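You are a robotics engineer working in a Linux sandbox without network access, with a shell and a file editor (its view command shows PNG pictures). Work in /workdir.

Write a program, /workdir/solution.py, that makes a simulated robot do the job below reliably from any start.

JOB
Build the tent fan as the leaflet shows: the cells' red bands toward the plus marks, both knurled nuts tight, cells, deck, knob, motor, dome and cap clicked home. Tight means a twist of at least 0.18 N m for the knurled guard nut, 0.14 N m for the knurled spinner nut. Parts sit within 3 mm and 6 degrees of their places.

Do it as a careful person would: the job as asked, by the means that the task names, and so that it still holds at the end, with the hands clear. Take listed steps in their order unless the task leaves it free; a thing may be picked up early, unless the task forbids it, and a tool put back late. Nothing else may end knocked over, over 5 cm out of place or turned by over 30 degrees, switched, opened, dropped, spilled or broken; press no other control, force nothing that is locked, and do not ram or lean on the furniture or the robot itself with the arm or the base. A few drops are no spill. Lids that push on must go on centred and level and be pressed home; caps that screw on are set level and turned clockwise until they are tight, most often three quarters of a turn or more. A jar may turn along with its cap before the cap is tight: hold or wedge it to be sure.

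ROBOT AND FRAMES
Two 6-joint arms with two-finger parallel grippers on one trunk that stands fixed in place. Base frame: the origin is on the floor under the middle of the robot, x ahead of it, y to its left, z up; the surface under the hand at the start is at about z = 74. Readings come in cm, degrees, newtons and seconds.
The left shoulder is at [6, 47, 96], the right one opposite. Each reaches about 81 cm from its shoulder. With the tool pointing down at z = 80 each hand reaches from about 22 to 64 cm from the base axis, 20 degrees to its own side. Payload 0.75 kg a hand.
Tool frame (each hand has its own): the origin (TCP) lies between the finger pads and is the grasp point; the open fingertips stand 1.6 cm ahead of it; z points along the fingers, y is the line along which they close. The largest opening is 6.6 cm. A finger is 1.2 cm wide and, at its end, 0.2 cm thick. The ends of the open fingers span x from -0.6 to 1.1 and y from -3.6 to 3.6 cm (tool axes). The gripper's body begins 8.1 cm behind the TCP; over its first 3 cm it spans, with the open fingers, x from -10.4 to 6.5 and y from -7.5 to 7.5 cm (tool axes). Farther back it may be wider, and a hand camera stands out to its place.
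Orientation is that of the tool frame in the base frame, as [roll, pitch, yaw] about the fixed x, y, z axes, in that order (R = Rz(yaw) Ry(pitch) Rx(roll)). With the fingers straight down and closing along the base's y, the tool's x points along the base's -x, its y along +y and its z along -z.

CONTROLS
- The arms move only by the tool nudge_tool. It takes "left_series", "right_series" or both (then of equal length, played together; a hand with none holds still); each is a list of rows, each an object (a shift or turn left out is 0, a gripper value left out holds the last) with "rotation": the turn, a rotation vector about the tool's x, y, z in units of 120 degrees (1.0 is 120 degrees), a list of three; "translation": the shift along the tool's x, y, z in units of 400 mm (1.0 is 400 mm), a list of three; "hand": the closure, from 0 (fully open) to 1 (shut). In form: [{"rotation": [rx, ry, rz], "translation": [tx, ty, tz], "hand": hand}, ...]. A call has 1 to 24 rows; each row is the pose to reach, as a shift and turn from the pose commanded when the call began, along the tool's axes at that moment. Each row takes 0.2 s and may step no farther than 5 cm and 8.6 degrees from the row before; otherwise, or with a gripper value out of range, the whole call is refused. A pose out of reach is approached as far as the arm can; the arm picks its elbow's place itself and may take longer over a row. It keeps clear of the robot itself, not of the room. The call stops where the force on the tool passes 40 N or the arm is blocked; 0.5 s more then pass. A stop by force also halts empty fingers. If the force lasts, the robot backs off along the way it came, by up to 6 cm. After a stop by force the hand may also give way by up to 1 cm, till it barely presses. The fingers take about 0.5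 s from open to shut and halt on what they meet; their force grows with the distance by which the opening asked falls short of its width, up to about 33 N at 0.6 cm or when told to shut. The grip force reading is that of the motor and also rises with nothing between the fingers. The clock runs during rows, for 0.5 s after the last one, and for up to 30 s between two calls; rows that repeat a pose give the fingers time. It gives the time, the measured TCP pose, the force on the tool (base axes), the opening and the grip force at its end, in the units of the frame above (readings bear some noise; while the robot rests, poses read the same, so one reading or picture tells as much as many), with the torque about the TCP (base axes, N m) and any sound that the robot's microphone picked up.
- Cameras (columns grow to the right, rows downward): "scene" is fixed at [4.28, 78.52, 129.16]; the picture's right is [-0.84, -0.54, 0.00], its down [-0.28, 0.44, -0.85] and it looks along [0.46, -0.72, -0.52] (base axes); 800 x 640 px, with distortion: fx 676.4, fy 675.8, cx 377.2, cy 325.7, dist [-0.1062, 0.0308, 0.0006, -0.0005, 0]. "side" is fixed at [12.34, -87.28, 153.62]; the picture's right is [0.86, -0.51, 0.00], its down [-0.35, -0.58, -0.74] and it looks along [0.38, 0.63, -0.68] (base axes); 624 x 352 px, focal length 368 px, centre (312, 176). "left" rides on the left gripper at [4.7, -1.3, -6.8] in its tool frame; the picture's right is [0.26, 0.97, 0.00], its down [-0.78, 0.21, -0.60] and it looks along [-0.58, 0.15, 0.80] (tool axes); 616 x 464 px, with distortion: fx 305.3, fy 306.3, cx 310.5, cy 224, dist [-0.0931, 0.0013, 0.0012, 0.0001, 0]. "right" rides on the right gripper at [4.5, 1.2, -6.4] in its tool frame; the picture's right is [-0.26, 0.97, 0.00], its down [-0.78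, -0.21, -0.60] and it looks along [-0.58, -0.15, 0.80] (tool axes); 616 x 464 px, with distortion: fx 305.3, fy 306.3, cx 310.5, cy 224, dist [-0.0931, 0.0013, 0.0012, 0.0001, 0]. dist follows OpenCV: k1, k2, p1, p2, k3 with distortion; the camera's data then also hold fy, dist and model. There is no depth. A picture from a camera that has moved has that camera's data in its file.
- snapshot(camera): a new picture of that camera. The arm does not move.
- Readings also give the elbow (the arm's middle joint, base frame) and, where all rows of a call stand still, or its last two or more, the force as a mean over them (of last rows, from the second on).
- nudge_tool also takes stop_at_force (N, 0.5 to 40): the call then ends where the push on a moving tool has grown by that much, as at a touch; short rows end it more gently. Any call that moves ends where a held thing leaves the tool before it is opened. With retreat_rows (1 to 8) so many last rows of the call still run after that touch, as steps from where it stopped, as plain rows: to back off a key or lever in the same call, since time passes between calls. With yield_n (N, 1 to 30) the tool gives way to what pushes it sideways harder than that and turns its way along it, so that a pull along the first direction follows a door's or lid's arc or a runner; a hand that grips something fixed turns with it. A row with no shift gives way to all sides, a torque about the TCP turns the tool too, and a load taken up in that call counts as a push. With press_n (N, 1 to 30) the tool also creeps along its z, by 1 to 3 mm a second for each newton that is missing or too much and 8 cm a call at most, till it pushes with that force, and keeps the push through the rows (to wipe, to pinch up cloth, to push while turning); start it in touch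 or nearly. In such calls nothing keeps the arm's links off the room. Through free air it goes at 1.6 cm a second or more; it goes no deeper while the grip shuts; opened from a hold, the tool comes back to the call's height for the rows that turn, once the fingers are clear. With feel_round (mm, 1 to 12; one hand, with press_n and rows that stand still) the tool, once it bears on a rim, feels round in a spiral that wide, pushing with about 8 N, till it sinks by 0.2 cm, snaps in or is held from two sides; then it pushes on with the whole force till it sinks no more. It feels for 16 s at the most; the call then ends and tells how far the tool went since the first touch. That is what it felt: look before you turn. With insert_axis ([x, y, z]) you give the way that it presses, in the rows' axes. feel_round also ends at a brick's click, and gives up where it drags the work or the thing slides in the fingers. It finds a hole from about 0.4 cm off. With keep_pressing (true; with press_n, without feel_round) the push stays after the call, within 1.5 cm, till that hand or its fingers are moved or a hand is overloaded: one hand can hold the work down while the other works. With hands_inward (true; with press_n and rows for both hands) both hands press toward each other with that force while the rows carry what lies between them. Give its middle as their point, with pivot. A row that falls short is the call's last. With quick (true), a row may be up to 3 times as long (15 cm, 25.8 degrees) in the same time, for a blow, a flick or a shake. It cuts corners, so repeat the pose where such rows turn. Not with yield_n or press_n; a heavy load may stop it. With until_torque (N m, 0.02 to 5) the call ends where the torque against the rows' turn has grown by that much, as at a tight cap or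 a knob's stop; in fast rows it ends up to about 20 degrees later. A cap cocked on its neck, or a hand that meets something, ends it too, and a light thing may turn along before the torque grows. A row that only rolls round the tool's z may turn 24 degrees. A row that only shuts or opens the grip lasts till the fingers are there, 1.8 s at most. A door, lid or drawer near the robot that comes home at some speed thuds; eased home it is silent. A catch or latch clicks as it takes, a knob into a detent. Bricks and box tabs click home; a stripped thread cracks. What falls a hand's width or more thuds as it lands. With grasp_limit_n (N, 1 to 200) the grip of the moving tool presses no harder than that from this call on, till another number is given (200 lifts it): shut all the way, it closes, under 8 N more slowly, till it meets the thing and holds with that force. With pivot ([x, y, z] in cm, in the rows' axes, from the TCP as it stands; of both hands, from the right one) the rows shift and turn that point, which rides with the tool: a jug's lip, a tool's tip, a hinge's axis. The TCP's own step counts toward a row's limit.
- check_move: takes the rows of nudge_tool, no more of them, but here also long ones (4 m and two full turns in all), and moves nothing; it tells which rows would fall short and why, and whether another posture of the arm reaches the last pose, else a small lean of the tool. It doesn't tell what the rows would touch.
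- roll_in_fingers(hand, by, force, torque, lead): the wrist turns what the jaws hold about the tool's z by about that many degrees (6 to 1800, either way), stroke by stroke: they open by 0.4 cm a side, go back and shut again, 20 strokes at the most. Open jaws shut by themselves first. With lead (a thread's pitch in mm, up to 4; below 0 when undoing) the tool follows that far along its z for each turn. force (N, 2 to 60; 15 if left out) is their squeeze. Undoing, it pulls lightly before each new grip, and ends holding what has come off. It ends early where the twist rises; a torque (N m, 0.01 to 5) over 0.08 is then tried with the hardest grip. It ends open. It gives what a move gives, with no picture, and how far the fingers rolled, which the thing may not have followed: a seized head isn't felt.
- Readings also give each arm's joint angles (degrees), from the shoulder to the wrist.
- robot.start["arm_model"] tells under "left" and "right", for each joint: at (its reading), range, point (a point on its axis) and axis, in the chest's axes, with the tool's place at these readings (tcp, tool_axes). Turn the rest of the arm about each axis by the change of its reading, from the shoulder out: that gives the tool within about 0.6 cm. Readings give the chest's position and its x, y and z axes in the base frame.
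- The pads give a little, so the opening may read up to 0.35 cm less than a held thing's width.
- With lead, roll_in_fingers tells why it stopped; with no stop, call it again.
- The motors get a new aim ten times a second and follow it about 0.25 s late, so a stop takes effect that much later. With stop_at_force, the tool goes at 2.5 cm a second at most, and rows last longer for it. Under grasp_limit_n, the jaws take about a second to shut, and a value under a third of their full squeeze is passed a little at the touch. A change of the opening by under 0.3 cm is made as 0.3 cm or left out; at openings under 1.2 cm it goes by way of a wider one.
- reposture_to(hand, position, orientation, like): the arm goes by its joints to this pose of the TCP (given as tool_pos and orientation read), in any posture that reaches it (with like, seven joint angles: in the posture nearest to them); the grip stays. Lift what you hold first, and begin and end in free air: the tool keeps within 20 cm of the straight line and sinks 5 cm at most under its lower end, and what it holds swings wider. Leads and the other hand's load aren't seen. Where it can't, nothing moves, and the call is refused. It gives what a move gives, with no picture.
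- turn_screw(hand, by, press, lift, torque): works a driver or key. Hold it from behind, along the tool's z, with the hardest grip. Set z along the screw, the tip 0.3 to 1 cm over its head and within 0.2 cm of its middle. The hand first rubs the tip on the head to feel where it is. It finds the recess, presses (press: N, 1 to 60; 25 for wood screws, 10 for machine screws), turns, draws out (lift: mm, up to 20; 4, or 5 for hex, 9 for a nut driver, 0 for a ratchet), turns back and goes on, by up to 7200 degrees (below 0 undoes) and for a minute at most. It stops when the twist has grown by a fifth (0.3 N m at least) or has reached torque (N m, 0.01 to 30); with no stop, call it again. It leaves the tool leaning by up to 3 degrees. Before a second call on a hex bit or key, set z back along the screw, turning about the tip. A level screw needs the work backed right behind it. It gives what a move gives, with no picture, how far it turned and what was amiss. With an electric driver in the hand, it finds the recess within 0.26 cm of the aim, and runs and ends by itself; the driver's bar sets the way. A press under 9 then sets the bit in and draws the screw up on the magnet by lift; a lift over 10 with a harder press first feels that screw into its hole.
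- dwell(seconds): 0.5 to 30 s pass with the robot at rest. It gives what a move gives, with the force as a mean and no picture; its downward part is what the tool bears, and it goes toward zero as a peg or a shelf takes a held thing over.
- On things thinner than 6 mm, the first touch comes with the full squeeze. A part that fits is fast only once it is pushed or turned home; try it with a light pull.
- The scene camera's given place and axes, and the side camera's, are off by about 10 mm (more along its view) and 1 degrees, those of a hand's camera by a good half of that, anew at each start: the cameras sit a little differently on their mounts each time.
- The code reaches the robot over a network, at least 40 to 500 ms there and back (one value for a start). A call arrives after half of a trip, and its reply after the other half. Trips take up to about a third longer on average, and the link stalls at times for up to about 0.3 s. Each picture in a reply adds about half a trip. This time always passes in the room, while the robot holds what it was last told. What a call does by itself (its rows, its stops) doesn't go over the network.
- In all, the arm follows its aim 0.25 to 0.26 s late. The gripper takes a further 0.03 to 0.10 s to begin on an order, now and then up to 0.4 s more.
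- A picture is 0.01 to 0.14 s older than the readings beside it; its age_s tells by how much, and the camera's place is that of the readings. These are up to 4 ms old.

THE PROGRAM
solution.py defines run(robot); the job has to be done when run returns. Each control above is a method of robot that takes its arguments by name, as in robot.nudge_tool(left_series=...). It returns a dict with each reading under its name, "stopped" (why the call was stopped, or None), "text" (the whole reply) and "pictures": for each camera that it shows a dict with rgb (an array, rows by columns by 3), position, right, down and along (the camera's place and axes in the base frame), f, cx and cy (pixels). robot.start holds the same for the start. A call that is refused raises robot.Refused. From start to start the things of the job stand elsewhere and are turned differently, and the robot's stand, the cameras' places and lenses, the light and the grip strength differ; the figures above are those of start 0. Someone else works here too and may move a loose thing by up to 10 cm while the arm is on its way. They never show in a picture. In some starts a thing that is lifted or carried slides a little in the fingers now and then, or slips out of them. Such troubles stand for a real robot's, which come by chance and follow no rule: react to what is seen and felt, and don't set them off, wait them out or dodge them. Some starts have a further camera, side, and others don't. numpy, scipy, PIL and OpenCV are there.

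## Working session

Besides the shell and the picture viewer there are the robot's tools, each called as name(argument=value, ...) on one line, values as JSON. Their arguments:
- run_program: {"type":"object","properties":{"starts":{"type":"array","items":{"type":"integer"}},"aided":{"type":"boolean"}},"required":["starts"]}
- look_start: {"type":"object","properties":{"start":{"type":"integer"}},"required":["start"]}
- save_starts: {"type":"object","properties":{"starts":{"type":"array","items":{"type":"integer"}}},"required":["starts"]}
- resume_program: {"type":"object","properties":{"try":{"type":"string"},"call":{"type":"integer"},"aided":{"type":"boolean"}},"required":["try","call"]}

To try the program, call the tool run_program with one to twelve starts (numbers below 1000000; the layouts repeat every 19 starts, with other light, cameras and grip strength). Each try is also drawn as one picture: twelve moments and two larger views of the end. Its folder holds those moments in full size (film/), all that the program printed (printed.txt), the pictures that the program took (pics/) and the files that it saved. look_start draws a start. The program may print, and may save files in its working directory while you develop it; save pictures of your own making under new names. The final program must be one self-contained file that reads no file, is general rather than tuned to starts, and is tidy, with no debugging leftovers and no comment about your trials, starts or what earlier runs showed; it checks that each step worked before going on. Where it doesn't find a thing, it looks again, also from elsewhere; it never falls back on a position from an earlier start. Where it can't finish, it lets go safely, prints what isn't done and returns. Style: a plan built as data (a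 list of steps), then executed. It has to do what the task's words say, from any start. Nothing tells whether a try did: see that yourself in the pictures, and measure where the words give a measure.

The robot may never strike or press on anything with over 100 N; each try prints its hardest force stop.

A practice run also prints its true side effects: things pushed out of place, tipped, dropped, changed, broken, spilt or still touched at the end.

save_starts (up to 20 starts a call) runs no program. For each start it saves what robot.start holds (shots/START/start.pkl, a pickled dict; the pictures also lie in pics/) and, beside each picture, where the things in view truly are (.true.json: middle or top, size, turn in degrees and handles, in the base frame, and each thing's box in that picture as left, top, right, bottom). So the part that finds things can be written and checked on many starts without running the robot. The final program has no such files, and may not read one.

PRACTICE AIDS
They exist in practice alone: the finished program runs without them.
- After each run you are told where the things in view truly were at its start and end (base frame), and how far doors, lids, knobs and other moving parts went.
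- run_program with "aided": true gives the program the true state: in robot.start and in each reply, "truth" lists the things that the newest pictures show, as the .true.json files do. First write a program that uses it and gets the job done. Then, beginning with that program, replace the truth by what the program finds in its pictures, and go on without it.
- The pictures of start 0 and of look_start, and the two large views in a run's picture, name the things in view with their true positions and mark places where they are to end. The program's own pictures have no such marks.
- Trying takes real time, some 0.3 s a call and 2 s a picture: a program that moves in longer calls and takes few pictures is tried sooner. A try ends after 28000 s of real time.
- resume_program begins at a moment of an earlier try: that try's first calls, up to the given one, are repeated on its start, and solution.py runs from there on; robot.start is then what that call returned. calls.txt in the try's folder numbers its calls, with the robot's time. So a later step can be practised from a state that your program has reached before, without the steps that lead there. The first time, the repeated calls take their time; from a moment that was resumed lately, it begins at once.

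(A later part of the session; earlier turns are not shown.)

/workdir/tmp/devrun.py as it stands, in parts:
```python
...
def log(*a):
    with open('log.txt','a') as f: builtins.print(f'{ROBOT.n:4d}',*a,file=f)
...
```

```bash
cd /workdir && cat src/l_bench.py src/m_moves.py
```

```text
# ---------------------------------------------------------------- the bench: hands, parts and looking for them

KINDS = ("base", "cell", "cell", "cell", "cell", "board", "deck", "knob", "motor", "sleeve", "bowl", "nut",
         "propeller", "spinner", "dome", "cap")
CLICKING = ("cell", "deck", "knob", "motor", "dome", "cap")
# Places on the left arm's side at which it looks, round by round; the right arm's are their mirror images.
SURVEY = (((38, 12), (57, 10), (60, 40), (38, 44)), ((48, 56), (32, 28), (50, 26), (66, 22), (48, -3), (32, -2)))
# Guesses of how far a camera sits from its given place, along its own axes.
MOUNT_ERRORS = list(product((-1.05, -0.35, 0.35, 1.05), (-0.75, 0, 0.75), (-2.2, -1.1, 0, 1.1, 2.2)))


class Bench:
    """All that is known of the work."""

    def __init__(self, robot):
        self.belief, self.sounds = Belief(), Counter()
        self.hands = [Hand(robot, self.belief, side, self.sounds) for side in SIDE]
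        self.parts = [self.belief.add(Part(kind), np.zeros((6, 6))) for kind in KINDS]
        self.base, self.table, self.builder, self.site = self.parts[0], None, None, None

    def loose(self, kind=None):
        return [part for part in self.parts if part.parent is None and kind in (None, part.kind)]

    def open_catches(self):
        """How many catches are open: one snaps for each clicking part that goes home, and pops when it lets go."""
        fitted = [part for part in self.parts if part.seat and part.kind in CLICKING]
        return max(len(fitted) + self.sounds["pop"] - self.sounds["snap"], 0)

    def points(self, *left_out):
        """What a hand must keep clear of."""
        clouds = [carry(part.world(), part.shape.cloud) for part in self.parts
                  if part.known and part not in left_out and part.parent not in self.hands]
        return np.concatenate([self.table.wall if self.table else np.zeros((0, 3)), *clouds])

    def park(self, hand):
        home = pose(shoulder(hand.side) + (20, 0, 6), DOWN)
        if gap(hand.local, home)[0] > 4:
            travel(hand, hand.joints_for(home), self.points())

    def travel(self, hand, goal):
        for other in self.hands:
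            if other is not hand:
                self.park(other)
        travel(hand, goal, self.points())

    def look(self, hand, kinds=()):
        """Takes a view, and searches it for these kinds of part and for those that are not where they were."""
        for part in self.parts:
            if part.seat and part.shape in (SHAPES["bowl"], SHAPES["propeller"], SHAPES["dome"]):
                self.belief.loosen(part, spread_of(0.01, (0.05, 0.05, 3.0)))
        view = View(hand, self.parts)
        gone = [part for part in self.loose() if view.edges_of(part)[0] > 25 and not view.has(part)]
        if gone or kinds:
            view.search({part.kind for part in gone} | set(kinds))
        for part in self.loose():
            part.missed = not view.has(part, POOR_FIT) and (part.missed or part in gone)
        return view

    def look_at(self, hand, target, distance, kinds=(), roll=None):
        """Views a place from as straight above as the arm allows, in the part of the picture that the fingers leave."""
        line, points = hand.mount[:3, :3] @ unit((0, -0.2, 1)), self.points()
        facing, wanted = about_z(yaw_of(target - shoulder(hand.side))), hand.q.copy()
        wanted[5], options = wanted[5] if roll is None else roll, []
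        for out, aside, yaw in product((-15, 0, 15, 25, 35), range(-24, 25, 12), range(-165, 166, 15)):
            axes = facing @ about_y(-out) @ spin(X * math.radians(aside)) @ about_z(yaw) @ DOWN
            q = hand.joints_for(pose(target - axes @ (line * distance + hand.mount[:3, 3]), axes))
            if reachable(q, 5):
                options.append((q, max(angle(axes @ line, -Z), 8) + 0.05 * np.abs(q - wanted).sum()
                                + (0 if roll is None else 0.2 * abs(q[5] - roll))))
        q, _ = cheapest(options, lambda q: math.inf if hand_room(hand.tool_at(q), OPENING, points) < 2 else 0)
        if q is None:
            return None
        if not hand.load and hand.closure:
            hand.open_to(OPENING)
        self.travel(hand, q)
        return self.look(hand, kinds)

    def nearer_hand(self, place):
        """The builder if it reaches the place well, or else the hand whose shoulder is nearer."""
        return min(self.hands, key=lambda hand: max(reach_to(hand, place), 55) - (hand is self.builder))


def reach_to(hand, places):
    return norm(np.asarray(places)[..., :2] - shoulder(hand.side)[:2], axis=-1)


def find_camera(hand):
    """Sees how the camera sits on the hand: of many fits of the fingers, the one that holds best at three openings."""
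    shots, turning = [], adjoint(hand.mount)
    for width in (1.8, 4.2, OPENING):
        hand.open_to(width)
        shots.append((hand.snapshot(), [], hand.fingers.shape))

    def fit(shot, frame, spread):
        return fit_edges(*shot, frame, spread, hand.camera.world()[2, :3])
    guesses = [fit(shot, inv(hand.mount @ pose(error)), turning @ spread_of((0.3, 0.3, 0.5), 0.5) @ turning.T).frame
               for shot, error in product(shots[1:], MOUNT_ERRORS)]
    shares = [np.mean([fit(shot, guess, MODEL_NOISE).share for shot in shots]) for guess in guesses]
    if max(shares) < GOOD_FIT:
        raise Trouble(f"the {hand.side} camera does not show the fingers")
    hand.camera.local = inv(guesses[np.argmax(shares)])


def find_cameras(bench):
    for hand in bench.hands:
        find_camera(hand)


def survey(bench):
    """Looks over the table until every part is found; the first round also maps the table."""
    for targets in SURVEY:
        views = []
        for hand, (x, y) in product(bench.hands, targets):
            missing = {part.kind for part in bench.parts if not part.known}
            if missing or not bench.table:
                views.append(bench.look_at(hand, np.array((x, -SIDE[hand.side] * y, TABLE)), 33,
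                                           missing if bench.table else set(KINDS)))
        bench.table = bench.table or Table([view.ground() for view in views if view])
    missing = [part.kind for part in bench.parts if not part.known]
    if missing:
        raise Trouble("found no " + ", no ".join(missing))


def find(bench, part):
    """Makes sure of where a loose part is and how it is turned; failing that, looks for it elsewhere."""
    for distance, roll in ((25, None), (36, None), (28, 90), (28, -90), (None, None), (25, None)):
        if distance is None:
            part.known = False
            survey(bench)
            continue
        hand = bench.nearer_hand(part.middle())
        view = bench.look_at(hand, part.middle(), distance, {part.kind}, roll)
        if view and part.known and view.has(part, SURE_FIT):
            return
    raise Trouble(f"the {part.kind} does not show")


def locate(bench, part):
    """Finds a part, after all others that have been missed at their places."""
    for other in bench.loose():
        if other.missed and other is not part:
            find(bench, other)
    find(bench, part)


# ---------------------------------------------------------------- picking up, putting down, making room

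SPOTS = np.array([(x, y, TABLE) for x in range(24, 70, 2) for y in range(-70, 71, 2)], float)
PITCHES = (0, -15, 15, -25, 25, -35, 35, -42, 42, -50, 50)
SITE_RADIUS = 9.3


def shows_load(view):
    return any(view.shows(view.hand.load) or view.track(view.hand.load, leeway) for leeway in (2.0, 4.0))


def holds(bench, hand):
    """Whether the load is still in the fingers; a thin wall between them has to be seen."""
    width = GRIPS[hand.load.kind].width
    return hand.width > min(width - 0.7, 1.0) if width > 1 else shows_load(bench.look(hand))


def in_hand(bench, hand):
    """Takes a view, which has to show the load in the fingers."""
    view = bench.look(hand)
    if hand.width < GRIPS[hand.load.kind].width - 0.7 or not shows_load(view):
        raise Trouble(f"the {hand.load.kind} is not in the fingers as it was")
    return view


def pick(bench, hand, part, tool):
    planned, grip = part.world(), GRIPS[part.kind]

    def grasp():
        """Follows what is seen of the part; where that is taken by something round, its spin does not count."""
        seen = part.world()
        unspun = pose(seen[:3, 3], aligning(planned[:3, 2], seen[:3, 2]) @ planned[:3, :3])
        return (seen if part.period == 360 else unspun) @ inv(planned) @ tool
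    hand.open_to(open_width(part))
    bench.travel(hand, hand.joints_for(tool @ pose(-6 * Z)))
    for back in (2.5, 1.0, 0.3):
        if not bench.look(hand).has(part) or gap(grasp(), tool)[0] > 1.2:
            raise Trouble(f"the {part.kind} is not where it was")
        hand.go(grasp() @ pose(-back * Z))
    hand.land(grasp())
    hand.shut(grip.force)
    if abs(hand.width - grip.width + 0.1) > 0.5:
        part.failed_grasps.append(inv(planned) @ tool)
        raise Trouble(f"the fingers missed the {part.kind}")
    bench.belief.attach(part, hand)
    bench.belief.loosen(part, SLID)
    hand.load = part
    hand.go(shifted(hand.local, 2.5 * Z))
    view = in_hand(bench, hand)
    if part.kind == "motor":
        part.local = part.local @ turn(Z, max(range(-45, 45, 3), key=lambda yaw: view.plug_share(part, yaw)))
        bench.belief.loosen(part, SLID)
        view.track(part)


def withdraw(hand, distance):
    hand.go(hand.local @ pose(-distance * Z))


def put(bench, hand, frame):
    part = hand.load
    bench.travel(hand, hand.joints_for(shifted(frame, 2.5 * Z) @ inv(part.local)))
    shows_load(bench.look(hand))
    tool = frame @ inv(part.local)
    hand.go(shifted(tool, 1.2 * Z))
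    hand.land(shifted(tool, 0.3 * Z))
    hand.push(shifted(tool, max(hand.local[2, 3] - tool[2, 3] - 0.8, -0.2) * Z))
    hand.push(hand.local)
    hand.open_to(open_width(part))
    hand.load = None
    part.rest_on_table(bench.belief, part.world(), NUDGED)
    withdraw(hand, 5)


def footprint(part):
    """The radius of the room that a part needs on the table, with that for the fingers."""
    across = norm((part.shape.points - part.shape.middle) @ part.rests[0][:2, :3].T, axis=1).max()
    return max(across + 0.7, GRIPS[part.kind].width / 2 + 3)


def distances(places, part):
    return cKDTree(carry(part.world(), part.shape.cloud)[:, :2]).query(np.asarray(places)[..., :2])[0]


def blockers(bench, part, place):
    return [other for other in bench.loose() if other is not part and distances(place, other) < footprint(part)]


def crowding(bench, part):
    """For each spot, the cost of moving what is in this part's way there; off the table it is endless."""
    radius, room = footprint(part), np.array([bench.table.room(spot) for spot in SPOTS])
    cost = np.where(room > radius - 0.5, np.maximum(12 - room, 0) / 4, math.inf)
    for other in bench.loose():
        if other is not part:
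            short = radius - distances(SPOTS, other)
            cost += (short > 0) * (5 + other.shape.radius / 3) + np.clip(short + 2, 0, 2) / 5
    return cost


def choose_site(bench):
    """Chooses the arm that builds and the place where it does so with the least moving about."""
    best, crowded = math.inf, crowding(bench, bench.base)
    late = [part for part in bench.parts if KINDS.index(part.kind) > KINDS.index("bowl")]
    crowded += sum(3.0 * (distances(SPOTS, part) < 17) for part in late)
    for hand in bench.hands:
        cost = crowded + (np.abs(reach_to(hand, SPOTS) - 43) / 5) ** 3 + np.maximum(28 - np.abs(SPOTS[:, 1]), 0) / 2
        cost += sum(3.0 for part in bench.parts if reach_to(hand, part.middle()) > 68)
        if cost.min() < best:
            best, bench.builder, bench.site = cost.min(), hand, SPOTS[cost.argmin()]
    if best == math.inf:
        raise Trouble("there is no room to build")


def remoteness(bench, part, places, reclining):
    """How much is left to do with a part that lies there before the builder can use it."""
    reach, from_site = reach_to(bench.builder, places), norm((places - bench.site)[..., :2], axis=-1)
    cost = np.interp(reach, (26, 34, 52, 57, 57.5, 68, 69, 120), (8, 0, 0, 1.5, 8, 11, 17, 22))
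    if part is bench.base:
        return np.where(from_site < 1.5, 0, 9 + cost)
    if part.kind == "motor" and reclining:
        cost = np.interp(reach, (26, 44, 54, 60, 68, 69, 120), (32, 25, 21, 21, 26, 32, 37))
    return cost + np.maximum(21 - from_site, 0) / 3 + np.where(from_site < SITE_RADIUS + footprint(part), 99, 0)


def destinations(bench, hand, part, spoken_for, free):
    """The best few poses in which this hand might put a part down, with their costs."""
    crowded, reach, options = crowding(bench, part), reach_to(hand, SPOTS), []
    for place, radius in spoken_for:
        crowded[norm((SPOTS - place)[:, :2], axis=1) < radius + footprint(part) - 1] = math.inf
    if free:
        crowded[crowded > 5] = math.inf
    for rest in part.rests[::2]:
        cost = crowded + remoteness(bench, part, SPOTS, lying(rest)) + norm(SPOTS - part.middle(), axis=1) / 50
        rank = cost + np.interp(reach, (24, 30, 57, 70, 72), (99, 0, 0, 5, 99))
        if lying(rest) and not hand.load:
            rank[norm(SPOTS - part.middle(), axis=1) < 6] = math.inf
        for _ in range(7):
            index = rank.argmin()
            if rank[index] > 90:
                break
            inward = yaw_of(shoulder(bench.builder.side) - SPOTS[index])
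            for yaw in range(-180, 180, 15):
                frame = pose(SPOTS[index], yaw=inward + yaw) @ rest
                frame[:2, 3] += SPOTS[index, :2] - carry(frame, part.shape.middle)[:2]
                options.append((frame, cost[index] + (abs(yaw) / 15 if part.kind == "motor" and lying(rest) else 0)))
            rank[norm(SPOTS - SPOTS[index], axis=1) < 5] = math.inf
    return options


def landing(hand, part, grasp, options, points):
    """The cheapest of these poses for a part so held; one that is stood up may lean a little and settle."""
    def eased(frame, cost):
        pointing = (frame @ grasp)[:3, 2]
        over = angle(pointing, -Z) - 47
        if over > 0 and lying(part.world()) and not lying(frame):
            edge = frame[:3, 3] + 1.3 * unit(pointing * (1, 1, 0))
            frame, cost = pose(edge) @ turn(np.cross(Z, pointing), min(over, 12)) @ pose(-edge) @ frame, cost + over / 4
        return frame, cost

    def cost_there(frame):
        cost = posture_cost(hand, frame @ grasp)
        return cost if cost == math.inf else cost + room_cost(frame @ grasp, open_width(part), points)
    upmost = min(part.twins(np.eye(4)), key=lambda twin: (part.rests[0] @ twin @ grasp)[2, 2])
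    options = [(frame @ upmost if lying(frame) else frame, cost) for frame, cost in options]
    return cheapest([eased(*option) for option in options if (option[0] @ grasp)[2, 2] < -0.45], cost_there)


def set_down(bench, hand):
    part = hand.load
    frame, _ = landing(hand, part, inv(part.local), destinations(bench, hand, part, (), True), bench.points())
    if frame is None:
        raise Trouble(f"there is no place to put the {part.kind} down")
    put(bench, hand, frame)


def plan_move(bench, part, spoken_for, points, worst):
    """The hand, its pose at the part and the part's next pose, or None if all cost more than worst."""
    best, movable = None, [other for other in bench.loose() if other is not bench.base]
    clear = points if spoken_for[1:] else bench.points(part, *movable)
    for hand in bench.hands:
        reach = reach_to(hand, part.middle())
        options = destinations(bench, hand, part, spoken_for, len(spoken_for) > 1) if reach < 84 else []
        least = min((cost for _, cost in options), default=math.inf)
        grasps = [(tool, cost + posture_cost(hand, tool)) for tool, cost in grasps_of(part, PITCHES) if options]
        for tool, cost in sorted(grasps, key=lambda grasp: grasp[1]):
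            if cost + least >= worst:
                break
            cost += room_cost(tool, open_width(part), points)
            if cost + least < worst:
                cheap = [(frame, there) for frame, there in options if cost + there < worst]
                frame, there = landing(hand, part, inv(part.world()) @ tool, cheap, clear)
                if cost + there < worst:
                    best, worst = (hand, tool, frame), cost + there
    return best


def move(bench, part, spoken_for=()):
    """Takes a part to a better place, or else moves away one of the parts that hinder this."""
    plan = plan_move(bench, part, spoken_for, bench.points(part), 90)
    if plan:
        hand, tool, frame = plan
        claim = carry(frame, part.shape.middle), footprint(part)
        in_the_way = blockers(bench, part, claim[0])
    else:
        claim = part.middle(), footprint(part) + 3
        in_the_way = sorted((other for other in bench.loose() if other is not part and distances(claim[0], other) < 13
                             and not (other is bench.base and other.placed)), key=lambda other: distances(claim[0], other))
    if plan and not in_the_way:
        pick(bench, hand, part, tool)
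        put(bench, hand, frame)
    elif in_the_way and len(spoken_for) < 2:
        locate(bench, in_the_way[0])
        move(bench, in_the_way[0], (*spoken_for, claim))
    else:
        raise Trouble(f"neither hand can move the {part.kind}")


def place_base(bench):
    for _ in range(10):
        locate(bench, bench.base)
        if norm((bench.base.middle() - bench.site)[:2]) < 3:
            bench.base.placed = True
            return
        move(bench, bench.base)
    raise Trouble("the base does not get to its place")


def seating(bench, part, seat, grasp):
    """Of the twins of a seat, the one that suits the builder best with this grasp, and its cost."""
    def askew(tool):
        facing_in = max(-tool[:3, 0] @ seat.frame[:3, 3], 0)
        return angle(tool[:3, 2], seat.lean * X - Z) / 3 + facing_in / 2
    return cheapest([(twin, askew(twin @ grasp)) for twin in part.twins(seat.frame)],
                    lambda twin: posture_cost(bench.builder, bench.base.world() @ twin @ grasp))


def fetch(bench, part, seat):
    """Gets a part into the builder's fingers from straight above, moving it first if need be."""
    hand = bench.builder
    for _ in range(8):
        locate(bench, part)
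        points, back = bench.points(part), inv(part.world())
        grasps = [(tool, cost + posture_cost(hand, tool)) for tool, cost in grasps_of(part, (0,))]
        tool, cost = cheapest(grasps, lambda tool: room_cost(tool, open_width(part), points)
                              + seating(bench, part, seat, back @ tool)[1])
        if cost < 14:
            return pick(bench, hand, part, tool)
        move(bench, part)
    raise Trouble(f"the {part.kind} does not get within reach")
```

```bash
cd /workdir && cat tmp/devrun.py tmp/lg.sh tmp/lq.sh; ls runs | tail -15; ls runs/051_start50 | grep -v '^ov_' | head -50
```

```text
# ---- dev wrapper: logging, overlays, checkpoints
import traceback, builtins
ROBOT=None; TROUBLES=[]; T0=time.time()
def log(*a):
    with open('log.txt','a') as f: builtins.print(f'{ROBOT.n:4d}',*a,file=f)
_read=Hand.read
def read(h,reply):
    _read(h,reply)
    if ROBOT and hasattr(h,'aim'):
        with open('detail.txt','a') as f: builtins.print(ROBOT.n,'%.1f'%reply['t'],h.side[0],'tips',carry(h.local,TIPS),'q',h.q,'F',reply[h.side+'_ft_force'],'T',reply[h.side+'_ft_torque'],'w',h.width,file=f)
Hand.read=read
np.set_printoptions(linewidth=300)
def small_overlay(v,n):
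    pic=v.picture; im=cv2.resize((255*(pic.rgb[:,:,::-1]/255)**0.7).astype(np.uint8),None,fx=2,fy=2,interpolation=cv2.INTER_CUBIC); back=inv(v.hand.camera.world())
    for b in [v.hand.fingers]+[p for p in v.parts if p.known]:
        fr=back@b.world(); s=b.shape; sh=s.facing(fr); a,c,one,other=s.edges.T; e=(sh[one]!=sh[other])|(sh[one]&s.sharp); P=carry(fr,s.points)
        if P[:,2].min()<1 or angle(P.mean(0),Z)>65: continue
        px=((pic.project(P)+0.5)*32-8).astype(int); f=v.fits.get(b); col=(255,200,0) if f is None else (0,255,0) if f.share>GOOD_FIT else (0,0,255)
        for i,j in zip(a[e],c[e]):
            m=1+int(norm(px[i]-px[j])/16/14)
            for q in pic.project(P[i]+np.arange(m)[:,None]/m*(P[j]-P[i])): cv2.circle(im,tuple(((q+0.5)*32-8).astype(int)),14,col,-1,cv2.LINE_AA,4)
    cv2.putText(im,str(n),(5,25),0,0.9,(0,255,255),2); cv2.imwrite(f'ov_{n:04d}.jpg',im,[cv2.IMWRITE_JPEG_QUALITY,80])
def truth_errors(v):
    out=[]
    for t in (ROBOT.last.get('truth') or []):
        k=NAMES.get(t['name']); c=[p for p in v.parts if p.kind==k and p.known and p in v.fits]
        if not c: continue
        d=min((p.middle()-t['centre'] for p in c),key=norm)
        if norm(d)>1.3 and (k!='cell' or norm(d)<3): out.append(f'{k}!{norm(d):.1f}')
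    return ' '.join(out)
_look=Bench.look
def look(s,hand,kinds=()):
    v=_look(s,hand,kinds); small_overlay(v,ROBOT.n); back=inv(hand.camera.world())
    with open('views.pkl','ab') as f: pickle.dump(dict(n=ROBOT.n,side=hand.side,told=v.picture.told,tone=v.picture.table_tone,cam=hand.camera.world(),width=hand.width,tool=back@hand.local,parts=[(p.kind,back@p.world(),v.fits[p].share if p in v.fits else None,'held' if p is hand.load else 'seat' if p.seat else '') for p in v.parts if p.known]),f)
    log('   see',hand.side[0],' '.join(f"{getattr(b,'kind','fin')[:4]}{'*' if b is hand.load else ''}:{f.share:.2f}/{f.count}" for b,f in v.fits.items() if b is hand.load or b is hand.fingers or b.seat or b.kind in('base',*kinds) or f.count>10 and f.share<0.6),truth_errors(v)); return v
Bench.look=look
def traced(name,tell,owner=None):
    f=getattr(owner,name) if owner else globals()[name]
    def g(*a,**k):
        r=f(*a,**k); log(' ',name,tell(r,*a,**k)); return r
    setattr(owner,name,g) if owner else globals().__setitem__(name,g)
def before(name,tell):
    f=globals()[name]
    def g(*a,**k): log(name,tell(*a,**k)); return f(*a,**k)
    globals()[name]=g
before('pick',lambda b,h,p,t:f'{p.kind} {h.side} at {p.middle()} tilt {angle(t[:3,2],-Z):.0f} q {h.joints_for(t).round()}')
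before('put',lambda b,h,f:f'{h.load.kind} at {f[:3,3]} w {h.width}')
before('find',lambda b,p:p.kind+(' MISSED' if p.missed else ''))
before('recover',lambda b:'')
before('peek',lambda b,v:'')
before('press_on',lambda b,p:p.kind)
traced('choose_site',lambda r,b:f'{b.builder.side} {b.site}')
traced('find_camera',lambda r,h:f'{h.side} {pose_step(inv(h.mount)@h.camera.local)[:3]}')
traced('survey',lambda r,b:'; '.join(f'{p.kind} {p.middle()[:2].round(1)}' for p in b.parts))
def state(r,s,*a): return f'{r} off {s.offset()} tilt {angle((inv(s.bench.base.world())@s.part.world())[:3,2],s.frame[:3,2]):.1f} F {s.hand.force} w {s.hand.width} open {s.bench.open_catches()}'
for n_ in ('hover','line_up','ease','sink','press'): traced(n_,state,Fitting)
traced('push',lambda r,h,t,f=0:f'{f} z {h.local[2,3]:.2f} lag {h.local[2,3]-t[2,3]:.2f} F {h.force} {r or ""}',Hand)
traced('roll',lambda r,h,d,*a,**k:f'{d} q6 {h.q[5]:.0f} T {h.twist} F {h.force} w {h.width} {r or ""}',Hand)
traced('descend',lambda r,h,d:f'{d:.2f} z {h.local[2,3]:.2f} F {h.force}',Hand)
traced('land',lambda r,h,t:f'short {h.local[2,3]-t[2,3]:.2f} F {h.force}',Hand)
_ps=View.plug_share; PS=[]
def plug_share(v,m,y):
    PS.append(_ps(v,m,y))
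    if y==42: log('  plug',np.argmax(PS[-30:])*3-45,''.join(str(int(10*x)) for x in PS[-30:]))
    return PS[-1]
View.plug_share=plug_share
traced('shut',lambda r,h,f:f'{f} w {h.width}',Hand)
traced('come_over',lambda r,b,z,roll,pt=TIPS:f'{carry(inv(b.base.world())@b.builder.local,pt)-z} q6 {b.builder.q[5]:.0f}')
_settle=settle
def settle(b,p): log('  settle',p.kind,(p.local-home_of(b,p))[:3,3],'tilt %.1f'%angle(p.local[:3,2],home_of(b,p)[:3,2])); _settle(b,p)
_attempt=attempt
def attempt(name,action):
    def act():
        try: action()
        except Trouble as t:
            log('TROUBLE',name,t); TROUBLES.append(name)
            if len(TROUBLES)>9: print('too many troubles'); raise SystemExit
            raise
        except Exception: log('BUG',traceback.format_exc()); print('BUG',traceback.format_exc()[-300:]); raise SystemExit
    return _attempt(name,act)
_carry_out=carry_out
def carry_out(bench,step):
    i=next(k for k,s in enumerate(PLAN) if s is step); open(f'state_{ROBOT.n:04d}_{i}.bin','wb').write(dumps((bench,i))); log('=====',i,step.name,'%.0f s'%(time.time()-T0))
    return _carry_out(bench,step)
def run(robot):
    global ROBOT
    ROBOT=robot=Counted(robot,N0); bench,i=loads(base64.b64decode(STATE),robot) if STATE else (Bench(robot),0)
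    for p in bench.parts:
        for k_,v_ in dict(missed=False,last_hold=np.eye(4),failed_grasps=[]).items(): p.__dict__.setdefault(k_,v_)
        if p.seat: p.seat=next(s.arguments[0] for s in PLAN if s.arguments and s.arguments[0].kind==p.kind and np.allclose(s.arguments[0].frame,p.seat.frame))
    try: execute(bench,PLAN[i:STOP])
    except SystemExit: pass
    log('real %.0f s'%(time.time()-T0))
#!/bin/bash
# usage: lg.sh run start from to [width]
awk -v a=$3 -v b=$4 '$1>=a && $1<=b' /workdir/runs/$(printf %03d $1)_start$2/log.txt | sed -E 's/ [a-z]+:0.00\/0//g; s/; the commanded pose.*//; s/nudge_tool //; s/ +/ /g' | grep -v " push " | cut -c1-${5:-150}
#!/bin/bash
/workdir/tmp/lg.sh $1 $2 $3 $4 ${5:-130} | grep -v -E "shut|land|descend|roll (2|4|-300) " | sed -E 's/fin:[0-9.]+\/[0-9]+ //' | grep -v -E "see . *$"
049_start58
049_start59
050_start59
051_start47
051_start50
051_start52
051_start53
051_start56
051_start57
051_start59
051_start61
051_start62
051_start64
051_start67
051_start68
calls.txt
detail.txt
film
film.png
log.txt
pics
printed.txt
solution.py
state_0000_0.bin
state_0029_1.bin
state_0029_2.bin
state_0066_3.bin
state_0122_4.bin
state_0178_5.bin
state_0222_6.bin
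state_0285_7.bin
state_0357_8.bin
state_0428_9.bin
state_0488_10.bin
views.pkl
```

```bash
cd /workdir && awk '$1>=735 && $1<=765' runs/051_start50/log.txt | cut -c1-170; awk '$1>=748 && $1<=760' runs/051_start50/detail.txt | cut -c1-230; sed -n '750,760p' runs/051_start50/calls.txt | cut -c1-400
```

```text
 736    see l fin:0.67/220 moto*:0.63/339 deck:0.92/243 base:0.00/0 boar:0.00/0 cell:0.00/0 cell:0.00/0 cell:0.00/0 cell:0.00/0 knob:0.00/0 
 738    see l fin:0.67/216 moto*:0.68/355 deck:0.92/227 base:0.00/0 boar:0.00/0 cell:0.00/0 cell:0.00/0 cell:0.00/0 cell:0.00/0 knob:0.00/0 
 740   line_up True off [-0.08  0.05  1.39] tilt 0.3 F 1.5 w 3.19 open 0
 744   descend 1.69 z 80.88 F 7.2
 745   push 4 z 80.51 lag -0.27 F 2.3 
 745   ease True off [0.01 0.07 0.36] tilt 0.3 F 2.3 w 3.19 open 0
 746   push 0 z 80.51 lag -0.00 F 4.8 
 748   descend 0.66 z 80.49 F 11.5
 748   sink True off [ 0.06 -0.08  0.34] tilt 0.3 F 11.5 w 3.16 open 0
 749   push 4 z 80.49 lag 0.10 F 11.6 
 750   push 8 z 80.48 lag 0.09 F 15.8 
 751   push 12 z 80.48 lag 0.10 F 19.0 
 752   push 16 z 80.47 lag 0.09 F 22.8 
 753   push 20 z 80.48 lag 0.11 F 26.7 
 754   push 24 z 80.53 lag 0.14 F 5.0 
 755   push 28 z 80.53 lag 0.10 F 7.2 
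 756   push 31 z 80.52 lag 0.09 F 9.2 
 756   press None off [ 0.08 -0.04  0.36] tilt 0.2 F 9.2 w 3.19 open 1
 757   push 0 z 81.47 lag 0.95 F -4.3 
 759 press_on motor
 763    see l fin:0.65/232 deck:0.60/231 base:0.00/0 bowl:0.54/16 moto:0.24/163 boar:0.00/0 cell:0.00/0 cell:0.00/0 cell:0.00/0 cell:0.00/0 knob:0.88/9 motor!3.2
 763 TROUBLE fit the motor the base is not where it was
 763 recover 
748 991.9 l tips [45.81 53.83 78.94] q [ -9.21  26.65 105.66   1.74  47.47 -13.48] F [-5.0, -0.9, 11.5] T [0.11, 0.22, 0.07] w 3.16
749 993.0 l tips [45.82 53.84 78.94] q [ -9.17  26.65 105.65   1.6   47.45 -13.16] F [-2.6, -0.9, 11.6] T [-0.01, 0.28, 0.0] w 3.19
750 994.5 l tips [45.82 53.85 78.93] q [ -9.19  26.67 105.65   1.6   47.44 -13.17] F [-3.1, 0.0, 15.8] T [0.13, 0.25, -0.03] w 3.19
751 995.7 l tips [45.82 53.85 78.93] q [ -9.24  26.63 105.72   1.77  47.34 -13.55] F [-2.0, -1.8, 19.0] T [0.24, 0.28, -0.02] w 3.19
752 997.1 l tips [45.82 53.85 78.92] q [ -9.19  26.68 105.65   1.6   47.43 -13.47] F [-2.6, 0.4, 22.8] T [-0.21, 0.14, -0.03] w 3.16
753 998.4 l tips [45.8  53.87 78.93] q [ -9.22  26.65 105.69   1.6   47.43 -13.51] F [-1.8, -1.1, 26.7] T [0.08, 0.34, -0.03] w 3.16
754 1000.1 l tips [45.77 53.84 78.97] q [ -9.18  26.55 105.77   1.6   47.44 -13.47] F [-2.8, -0.6, 5.0] T [0.04, -0.06, 0.02] w 3.19
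755 1001.2 l tips [45.77 53.84 78.97] q [ -9.18  26.55 105.77   1.6   47.44 -13.47] F [3.0, -0.1, 7.2] T [0.01, 0.14, 0.06] w 3.19
756 1002.2 l tips [45.77 53.85 78.96] q [ -9.2   26.56 105.76   1.6   47.43 -13.48] F [-1.2, -0.8, 9.2] T [0.16, -0.02, 0.02] w 3.19
757 1004.9 l tips [46.3  53.97 79.91] q [ -9.17  25.46 105.36   1.43  47.68 -13.62] F [1.4, 0.5, -4.3] T [0.0, 0.08, -0.01] w 3.19
758 1006.1 l tips [46.43 54.   80.01] q [ -9.2   25.43 105.17   1.48  47.71 -13.59] F [1.9, -0.3, -4.2] T [-0.06, 0.05, 0.04] w 4.37
759 1007.6 l tips [47.64 54.25 86.47] q [ -9.14  18.27 102.22   1.19  54.3  -13.28] F [0.8, 0.1, -4.7] T [0.05, -0.17, 0.0] w 4.37
760 1008.9 l tips [47.63 54.23 86.59] q [ -9.14  18.25 101.97   1.25  54.78 -13.31] F [0.2, -0.5, -3.8] T [0.02, -0.15, 0.0] w 2.59
750 994.5 s nudge_tool
751 995.7 s nudge_tool
752 997.1 s nudge_tool
753 998.4 s nudge_tool
754 1000.1 s nudge_tool
755 1001.2 s nudge_tool
756 1002.2 s nudge_tool
757 1004.9 s nudge_tool
758 1006.1 s nudge_tool
759 1007.6 s nudge_tool
760 1008.9 s nudge_tool
```

```bash
cd /workdir && cat > solution.py <<'EOF'
def run(robot):
    print(robot.start["text"]); print(robot.start["stopped"])
EOF
grep -h -o "stopped: .*" runs/051_start*/log.txt | sed -E 's/[0-9.]+/N/g' | sort | uniq -c; grep -h -E "roll|push" runs/051_start*/log.txt | grep -o "nudge_tool.*" | sed -E 's/[0-9.]+/N/g' | sort | uniq -c; cat tmp/devkit2.py | head -40
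```

```text
      1 stopped: stopped in row N (right hand): the held thing left the tool; the commanded pose is now the measured one
import io, base64, zlib
class Counted:
    def __init__(s,robot,n=0): s.robot=robot; s.start=robot.start; s.Refused=robot.Refused; s.n=n; s.truth=None
    def __getattr__(s,name):
        f=getattr(s.robot,name)
        def g(**k):
            s.n+=1; r=f(**k)
            if r.get('truth'): s.truth=r['truth']
            s.last=r
            for l in r['text'].split('\n'):
                if l.startswith(('heard','stopped')): log('     ##',name,l[:130])
            return r
        return g
class _P(pickle.Pickler):
    def persistent_id(s,o):
        if isinstance(o,Counted): return 'robot'
        if isinstance(o,type) and globals().get(o.__name__) is o: return 'class '+o.__name__
        if isinstance(o,Shape):
            for k,v in SHAPES.items():
                if v is o: return 'shape '+k
            for k,v in SPUN.items():
                if v is o: return 'spun '+k
def dumps(o):
    f=io.BytesIO(); _P(f,4).dump(o); return zlib.compress(f.getvalue())
def loads(b,robot):
    class U(pickle.Unpickler):
        def persistent_load(s,p):
            k=p.split(); return robot if k[0]=='robot' else globals()[k[1]] if k[0]=='class' else SPUN[k[1]] if k[0]=='spun' else SHAPES[k[1]]
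    return U(io.BytesIO(zlib.decompress(b))).load()
def checkpoint(robot,o,tag):
    open(f'state_{robot.n:04d}_{tag}.bin','wb').write(dumps(o)); print('== checkpoint',robot.n,tag)
def overlay(v,n):
    pic=v.picture; im=cv2.resize((255*(pic.rgb[:,:,::-1]/255)**0.7).astype(np.uint8),None,fx=2,fy=2,interpolation=cv2.INTER_CUBIC); cam=v.hand.camera.world()
    for b,f in v.fits.items():
        fr=inv(cam)@b.world(); o=Outline(pic,[(b.shape,fr),*v.others(b)],0,cam[2,:3],3,spacing=4)
        if not o.count: continue
        for p,w in zip(o.pixels,o.pull(fr,1.0)[1]):
            cv2.circle(im,tuple(((p+0.5)*32-8).astype(int)),16,(0,255,0) if w>0.5 else (0,0,255),-1,cv2.LINE_AA,4)
    cv2.putText(im,str(n),(5,25),0,0.9,(0,255,255),2); cv2.imwrite(f'ov_{n:04d}.jpg',im,[cv2.IMWRITE_JPEG_QUALITY,88])
_overlay=overlay
```

resume_program(try="051_start50", call=754, aided=true)

```text
start 50: the program ran to its end; ended at 1000 s after 0 calls; force stops 1, the hardest at 40 N; side effects: tf deck is still touched; tf motor is still touched; picture: runs/052_start50/film.png
truly, at the start (base frame, cm): tent fan base middle [41.9, -2.1, 75.5], turned -8.0 degrees; speed board middle [27.5, 18.7, 75.6], turned 25.0 degrees; lamp sleeve middle [31.7, 44.8, 75.4], turned -116.0 degrees; rear guard bowl middle [63.4, 43.5, 75.9], turned 95.0 degrees; propeller middle [44.6, -26.0, 75.2], turned 155.0 degrees; red-banded cell middle [27.5, 32.4, 74.9], turned -159.0 degrees; red-banded cell middle [30.6, 9.3, 74.9], turned -69.0 degrees; red-banded cell middle [41.1, 24.7, 74.9], turned -31.0 degrees; red-banded cell middle [38.9, 10.3, 74.9], turned 61.0 degrees; motor deck middle [55.8, 14.1, 74.9], turned 1.0 degrees; speed knob middle [52.3, 2.4, 74.7], turned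 171.0 degrees; fan motor middle [53.6, 27.2, 75.6], turned -31.0 degrees; knurled guard nut middle [56.5, -6.5, 74.6], turned 51.0 degrees; knurled spinner nut middle [32.5, -28.1, 74.8], turned -92.0 degrees; domed guard middle [45.7, -47.0, 76.1], turned 147.0 degrees; hub cap middle [60.3, -18.8, 74.7], turned -172.0 degrees
truly, at the end (base frame, cm): tent fan base middle [46.1, 53.1, 75.5], turned 83.0 degrees; speed board middle [50.5, 53.8, 76.8], turned 84.0 degrees; lamp sleeve middle [31.7, 44.8, 75.4], turned -116.0 degrees; rear guard bowl middle [63.4, 43.5, 75.9], turned 95.0 degrees; propeller middle [44.6, -26.0, 75.2], turned 155.0 degrees; red-banded cell middle [43.8, 49.2, 75.5], turned 83.0 degrees; red-banded cell middle [44.4, 54.7, 75.6], turned 84.0 degrees; red-banded cell middle [44.7, 57.5, 75.5], turned 84.0 degrees; red-banded cell middle [44.1, 52.0, 75.5], turned 83.0 degrees; motor deck middle [46.1, 53.1, 77.5], turned 84.0 degrees; speed knob middle [50.8, 56.8, 78.2], turned -150.0 degrees; fan motor middle [46.2, 53.1, 81.9], turned -97.0 degrees; knurled guard nut middle [56.5, -6.5, 74.6], turned 51.0 degrees; knurled spinner nut middle [32.5, -28.1, 74.8], turned -92.0 degrees; domed guard middle [45.7, -47.0, 76.1], turned 147.0 degrees; hub cap middle [60.3, -18.8, 74.7], turned -172.0 degrees
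t: 1000.1
left_tool_pos: [46.57, 53.14, 80.0]
left_orientation: [-178.9, 0.5, 176.8]
left_ft_force: [-3.2, -0.7, 4.4]
left_ft_torque: [0.01, -0.09, 0.01]
left_gripper_width: 3.19
left_grasp_force: 33.3
left_joint angles: [-9.2, 26.6, 0.0, 105.7, 1.6, 47.6, -13.5]
left_elbow: [24.51, 49.99, 120.19]
right_tool_pos: [25.97, -46.42, 101.87]
right_orientation: [178.1, -0.8, 179.4]
right_ft_force: [-2.0, 0.6, -1.4]
right_ft_torque: [-0.06, -0.1, 0.04]
right_gripper_width: 6.59
right_grasp_force: 0.1
right_joint angles: [-0.2, -29.5, 0.0, 125.6, 1.9, 84.7, 0.2]
right_elbow: [-3.61, -46.99, 124.99]
left joints allow a turn about the tool's z of: [160.0, -190.0]
chest position: [-0.01, -0.0, 96.0]
chest axes: [[1.0, 0.0, 0.0001], [0.0, 1.0, 0.0001], [-0.0001, -0.0001, 1.0]]
stops so far: 1, the hardest at 40 N
None
```

```bash
cd /workdir && grep -n "##" runs/051_start50/log.txt | cut -c1-200 | tail -20; grep -h "## .*stopped" runs/05*/log.txt runs/049*/log.txt | sed -E 's/^ *[0-9]+ +//; s/[0-9.]+/N/g' | sort | uniq -c; cat runs/051_start50/printed.txt | tail -5
```

```text
46:  79      ## nudge_tool stopped in row 2 (left hand): the force on the tool changed by as much as was asked; the commanded pose now lies on the row's line
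69: 117      ## nudge_tool heard: snap
105: 174      ## nudge_tool heard: snap
134: 218      ## nudge_tool heard: snap
173: 281      ## nudge_tool heard: snap
186: 297      ## nudge_tool stopped in row 2 (left hand): the force on the tool changed by as much as was asked; the commanded pose now lies on the row's line
263: 424      ## nudge_tool heard: snap
301: 484      ## nudge_tool heard: snap
435: 680      ## nudge_tool stopped in row 3 (left hand): the force on the tool passed its limit at 40 N (the readings are from after the stop); the commanded
      3 ## nudge_tool stopped in row N (left hand): the force on the tool changed by as much as was asked; the commanded pose now lies on the row's line
      2 ## nudge_tool stopped in row N (left hand): the force on the tool passed its limit at N N (the readings are from after the stop); the commanded
      7 ## nudge_tool stopped in row N (left hand): the held thing left the tool; the commanded pose is now the measured one
     16 ## nudge_tool stopped in row N (left hand): the torque grew by the amount asked; the commanded pose is now the measured one
      9 ## nudge_tool stopped in row N (right hand): the force on the tool changed by as much as was asked; the commanded pose now lies on the row's lin
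      2 ## nudge_tool stopped in row N (right hand): the force on the tool passed its limit at N N (the readings are from after the stop); the command
      6 ## nudge_tool stopped in row N (right hand): the force on the tool passed its limit at N N (the readings are from after the stop); the commande
      2 ## nudge_tool stopped in row N (right hand): the held thing left the tool; the commanded pose is now the measured one
     28 ## nudge_tool stopped in row N (right hand): the torque grew by the amount asked; the commanded pose is now the measured one
fit the motor: the base is not where it was
fit the motor: the base is not where it was
fit the motor: the base is not where it was
fit the motor: the base is not where it was
Not done: fit the motor; fit the sleeve; fit the guard bowl; fit the guard nut; tighten the guard nut; fit the propeller; fit the spinner nut; tighten the spinner nut; fit the dome; fit the cap; press everything home
```

```bash
cd /workdir && cat > tmp/coll.py <<'EOF'
import glob,re,sys
# find pushes where force collapses
for f in sorted(glob.glob('runs/04[5-9]*/log.txt')+glob.glob('runs/05*/log.txt')):
    L=[l for l in open(f)]
    prev=None
    for i,l in enumerate(L):
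        m=re.match(r'\s*(\d+)\s+push (\S+) z (\S+) lag (\S+) F (\S+)',l)
        if m:
            n,ff,z,lag,F=int(m[1]),float(m[2]),float(m[3]),float(m[4]),float(m[5])
            if prev and n==prev[0]+1 and ff>prev[1] and ff>=12 and F<prev[4]-8: print(f,n,prev[1:],(ff,z,lag,F),'|',L[i-1].strip()[:80] if '##' in L[i-1] else '')
            if prev and n==prev[0]+1 and ff==0 and z-prev[2]>0.35: print('   UP',f,n,prev[1:],(ff,z,lag,F))
            prev=(n,ff,z,lag,F)
EOF
./py tmp/coll.py
```

```text
runs/045_start23/log.txt 515 (12.0, 80.58, 0.06, 18.2) (16.0, 80.52, 0.04, 5.8) | 515      ## nudge_tool stopped in row 3 (left hand): the force on the tool passe
runs/051_start50/log.txt 754 (20.0, 80.48, 0.11, 26.7) (24.0, 80.53, 0.14, 5.0) | 
   UP runs/051_start50/log.txt 757 (31.0, 80.52, 0.09, 9.2) (0.0, 81.47, 0.95, -4.3)
runs/051_start53/log.txt 427 (12.0, 79.24, 0.09, 20.0) (16.0, 79.02, -0.11, 5.3) | 427      ## nudge_tool stopped in row 2 (left hand): the force on the tool passe
runs/051_start56/log.txt 548 (24.0, 78.95, 0.1, 31.7) (28.0, 79.03, 0.18, 6.1) | 548      ## nudge_tool stopped in row 2 (right hand): the force on the tool pass
```

```bash
cd /workdir && for s in 47 53 57 67; do echo "--- $s"; n=$(grep "===== 17" runs/051_start$s/log.txt | awk '{print $1}'); m=$(grep "===== 18" runs/051_start$s/log.txt | awk '{print $1}'); tmp/lg.sh 51 $s $n $m 110 | grep -v -E "see |roll (2|-300) " ; done | head -150; cat src/k_grasps.py | head -40
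```

```text
--- 47
 905 ===== 17 tighten the spinner nut 1657 s
 916 come_over [-0.04 -0. -0.07] q6 -153
 917 shut 12 w 2.55
 919 ## heard: pop
 919 roll 300 q6 146 T -0.02 F 2.7 w 2.55 
 921 ## heard: snap
 930 come_over [ 0.07 -0.03 -0.06] q6 -152
 931 shut 12 w 2.45
 933 roll 300 q6 148 T -0.02 F 1.6 w 2.45 
 944 come_over [ 0.01 -0.06 -0. ] q6 -153
 945 shut 12 w 2.52
 947 ## heard: pop
 947 roll 300 q6 146 T 0.07 F 3.2 w 2.41 
 958 come_over [-0.09 -0.04 0.02] q6 -152
 959 shut 12 w 2.52
 961 roll 300 q6 147 T 0.02 F 3.2 w 2.52 
 972 come_over [0.05 0.02 0.02] q6 -153
 973 shut 12 w 2.52
 975 roll 300 q6 147 T -0.01 F 3.4 w 2.55 
 986 come_over [ 0.04 -0.02 -0.03] q6 -152
 987 shut 12 w 2.45
 989 roll 300 q6 147 T 0.02 F 0.8 w 2.45 
1000 come_over [-0.05 0.05 0.04] q6 -153
1001 shut 12 w 2.52
1003 roll 300 q6 147 T -0.03 F 1.5 w 2.45 
1014 come_over [ 0. -0.04 0.02] q6 -153
1015 shut 12 w 2.52
1017 ## stopped in row 12 (right hand): the held thing left the tool
1017 roll 300 q6 26 T 0.02 F 3.9 w 0.0 stopped in row 12 (right hand): the held thing left the tool
1017 TROUBLE tighten the spinner nut the fingers slid off the spinner
1017 recover 
1021 find base
1035 come_over [-0.01 -0.06 0.01] q6 -152
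1036 shut 12 w 2.52
1038 ## stopped in row 5 (right hand): the torque grew by the amount asked
1038 roll 300 q6 -98 T 0.04 F 0.6 w 2.52 stopped in row 5 (right hand): the torque grew by the amount asked
1048 come_over [ 0.02 -0.04 0.02] q6 -23
1053 shut 200 w 2.48
1063 roll 4 q6 -15 T 0.26 F 12.4 w 2.48 
1064 roll 4 q6 -11 T 0.24 F 12.0 w 2.48 
1065 roll 4 q6 -7 T 0.27 F 13.8 w 2.48 
1066 roll 4 q6 -4 T 0.34 F 10.6 w 2.48 
1076 settle spinner [-0.01 -0.01 0.05] tilt 0.4
1077 ===== 18 fit the dome 2098 s
1077 find dome
--- 53
 870 ===== 17 tighten the spinner nut 1532 s
 881 come_over [0.01 0.03 0.04] q6 152
 882 shut 12 w 2.44
 884 ## heard: pop
 884 roll 300 q6 -147 T 0.11 F 3.2 w 2.44 
 886 ## heard: snap
 895 come_over [-0.02 0. 0.06] q6 152
 896 shut 12 w 2.52
 898 ## heard: pop
 898 roll 300 q6 -148 T 0.01 F 2.9 w 2.52 
 909 come_over [-0.01 0.03 -0.04] q6 152
 910 shut 12 w 2.52
 912 roll 300 q6 -148 T -0.02 F 2.8 w 2.52 
 923 come_over [ 0.04 0. -0.07] q6 152
 924 shut 12 w 2.44
 926 roll 300 q6 -147 T 0.05 F 3.9 w 2.44 
 937 come_over [ 0.06 -0. 0.12] q6 152
 938 shut 12 w 2.48
 940 roll 300 q6 -148 T 0.0 F 3.7 w 2.44 
 945 shut 12 w 2.52
 947 roll 300 q6 -147 T 0.06 F 2.1 w 2.48 
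 958 come_over [-0.01 0.07 0.05] q6 151
 959 shut 12 w 2.52
 961 roll 300 q6 -148 T 0.04 F 3.2 w 2.52 
 966 shut 12 w 2.48
 968 ## stopped in row 13 (left hand): the held thing left the tool
 968 roll 300 q6 -29 T -0.02 F 2.3 w 0.0 stopped in row 13 (left hand): the held thing left the tool
 968 TROUBLE tighten the spinner nut the fingers slid off the spinner
 968 recover 
 972 find base
 986 come_over [ 0.04 -0.07 -0.02] q6 152
 987 shut 12 w 2.44
 989 ## stopped in row 7 (left hand): the held thing left the tool
 989 roll 300 q6 57 T -0.02 F 3.1 w 0.0 stopped in row 7 (left hand): the held thing left the tool
 989 TROUBLE tighten the spinner nut the fingers slid off the spinner
 989 recover 
 993 find base
1006 come_over [-0.03 -0.01 -0.02] q6 152
1007 shut 12 w 2.48
1009 ## stopped in row 7 (left hand): the held thing left the tool
1009 roll 300 q6 61 T -0.03 F 1.8 w 0.04 stopped in row 7 (left hand): the held thing left the tool
1009 TROUBLE tighten the spinner nut the fingers slid off the spinner
1009 recover 
1013 find base
1026 come_over [ 0.12 0.03 -0.01] q6 151
1027 shut 12 w 2.44
1029 ## stopped in row 3 (left hand): the torque grew by the amount asked
1029 roll 300 q6 141 T -0.02 F 1.4 w 2.32 stopped in row 3 (left hand): the torque grew by the amount asked
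1039 come_over [-0.03 -0.03 0.07] q6 22
1044 shut 200 w 2.4
1054 roll 4 q6 11 T 0.21 F 13.8 w 2.4 
1055 roll 4 q6 8 T 0.25 F 11.8 w 2.36 
1065 settle spinner [-0.04 -0.02 0.06] tilt 0.5
1066 ===== 18 fit the dome 1988 s
1066 find dome
--- 57
 936 ===== 17 tighten the spinner nut 1426 s
 947 come_over [-0. -0.01 -0.05] q6 150
 948 shut 12 w 2.49
 950 ## heard: pop
 950 roll 300 q6 -149 T 0.05 F 2.1 w 2.43 
 961 come_over [-0.02 0.09 0.06] q6 150
 962 shut 12 w 2.49
 964 roll 300 q6 -148 T 0.06 F 3.2 w 2.43 
 975 come_over [ 0.01 0.01 -0.09] q6 150
 976 shut 12 w 2.52
 978 roll 300 q6 -149 T 0.08 F 2.2 w 2.43 
 989 come_over [-0.02 0.09 0.01] q6 150
 990 shut 12 w 2.52
 992 roll 300 q6 -149 T 0.02 F 3.5 w 2.49 
1003 come_over [ 0.03 -0.02 -0.06] q6 150
1004 shut 12 w 2.55
1006 roll 300 q6 -150 T 0.09 F 2.9 w 2.55 
1017 come_over [-0.02 0.02 0.07] q6 151
1018 shut 12 w 2.49
1020 roll 300 q6 -149 T 0.04 F 2.8 w 2.43 
1025 shut 12 w 2.49
1027 roll 300 q6 -149 T 0.04 F 2.0 w 2.46 
1038 come_over [-0.02 0.1 -0.04] q6 151
1039 shut 12 w 2.55
1041 ## stopped in row 14 (left hand): the held thing left the tool
1041 roll 300 q6 -49 T -0.02 F -0.8 w 0.0 stopped in row 14 (left hand): the held thing left the tool
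1041 TROUBLE tighten the spinner nut the fingers slid off the spinner
1041 recover 
1045 find base
1059 come_over [0.01 0.04 0.05] q6 150
1060 shut 12 w 2.49
1062 ## stopped in row 4 (left hand): the torque grew by the amount asked
1062 roll 300 q6 114 T -0.05 F 0.9 w 2.46 stopped in row 4 (left hand): the torque grew by the amount asked
1072 come_over [ 0.01 -0.05 0.01] q6 20
1077 shut 200 w 2.4
1087 roll 4 q6 12 T 0.18 F 12.2 w 2.4 
1088 roll 4 q6 8 T 0.26 F 6.3 w 2.4 
1089 roll 4 q6 4 T 0.19 F 9.7 w 2.4 
1090 roll 4 q6 1 T 0.36 F 9.2 w 2.4 
1100 ## heard: snap
1100 settle spinner [ 0.01 -0.06 0.09] tilt 0.5
1101 ===== 18 fit the dome 1828 s
1101 find dome
--- 67
1002 ===== 17 tighten the spinner nut 1653 s
1013 come_over [ 0.02 -0.02 0.04] q6 148
1014 shut 12 w 2.5


# ---------------------------------------------------------------- choosing grasps

# width and force: between the fingers; height: of the fingertips on the upright part; middle: where on
# its axis a lying part is taken; places: x, y and the yaw at which the fingers close along y.
Grip = namedtuple("Grip", "width force height middle places")
ACROSS = [(0, 0, yaw) for yaw in range(0, 180, 15)]
WALLS = [(x, -6.345, 0) for x in (-4.4, -2.2, 0, 2.2, 4.4)] + list(product((-6.345, 6.345), (-4.4, -3.4, 1.8), [90]))
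RIM = [(*carry(turn(Z, yaw), (0, -7.4, 0))[:2], yaw) for yaw in range(0, 360, 15)]
GRIPS = dict(
    base=Grip(0.31, 200, 1.6, None, WALLS), cell=Grip(1.8, 25, 0.0, 0.0, ACROSS),
    board=Grip(1.34, 25, 0.42, None, [(-1.02, 0, 0)]), deck=Grip(4.8, 200, 0.95, None, ACROSS),
    knob=Grip(2.2, 25, 0.25, 0.7, ACROSS), motor=Grip(3.3, 200, 1.4, 2.1, ACROSS),
    sleeve=Grip(5.74, 15, 1.2, 1.4, ACROSS), bowl=Grip(0.31, 200, 2.3, None, RIM),
    nut=Grip(4.14, 25, 0.2, 0.6, ACROSS), propeller=Grip(3.0, 25, 1.45, None, ACROSS),
    spinner=Grip(2.56, 25, 0.2, 0.7, ACROSS), dome=Grip(4.8, 200, 3.35, None, ACROSS),
    cap=Grip(4.2, 25, 0.83, 0.95, ACROSS))
MARGIN = 0.55
# How far a grasp of a lying part may lean sideways, and how far the fingertips then reach past its axis.
LEANS = ((0, 0.45), (12, 0.45), (24, 0.45), (31, 0.38), (38, 0.3), (43, 0.25), (47, 0.2))


def open_width(part):
    return min(GRIPS[part.kind].width + 2 * MARGIN, OPENING)


def grasps_of(part, pitches):
    """Poses of the tool for taking a part where it is, each with a cost for its lean, its lever and its failures."""
    grip, frame = GRIPS[part.kind], part.world()

    def failures(tool):
        return sum(max(np.divide(gap(frame @ failed, tool), (1.5, 20))) < 1 for failed in part.failed_grasps)
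    if lying(frame):
        middle, yaw = carry(frame, Z * grip.middle), yaw_of(frame[:3, 2])
        holds = [(pose(middle, DOWN, yaw + flip) @ turn(X, sign * roll) @ pose(depth * Z), roll / 5)
                 for flip, sign in product((0, 180), (1, -1)) for roll, depth in LEANS if roll or sign > 0]
    else:
        holds = [(frame @ pose((x, y, grip.height), DOWN, yaw + flip), math.hypot(x, y) / 1.5)
                 for x, y, yaw in grip.places for flip in (0, 180)]
```

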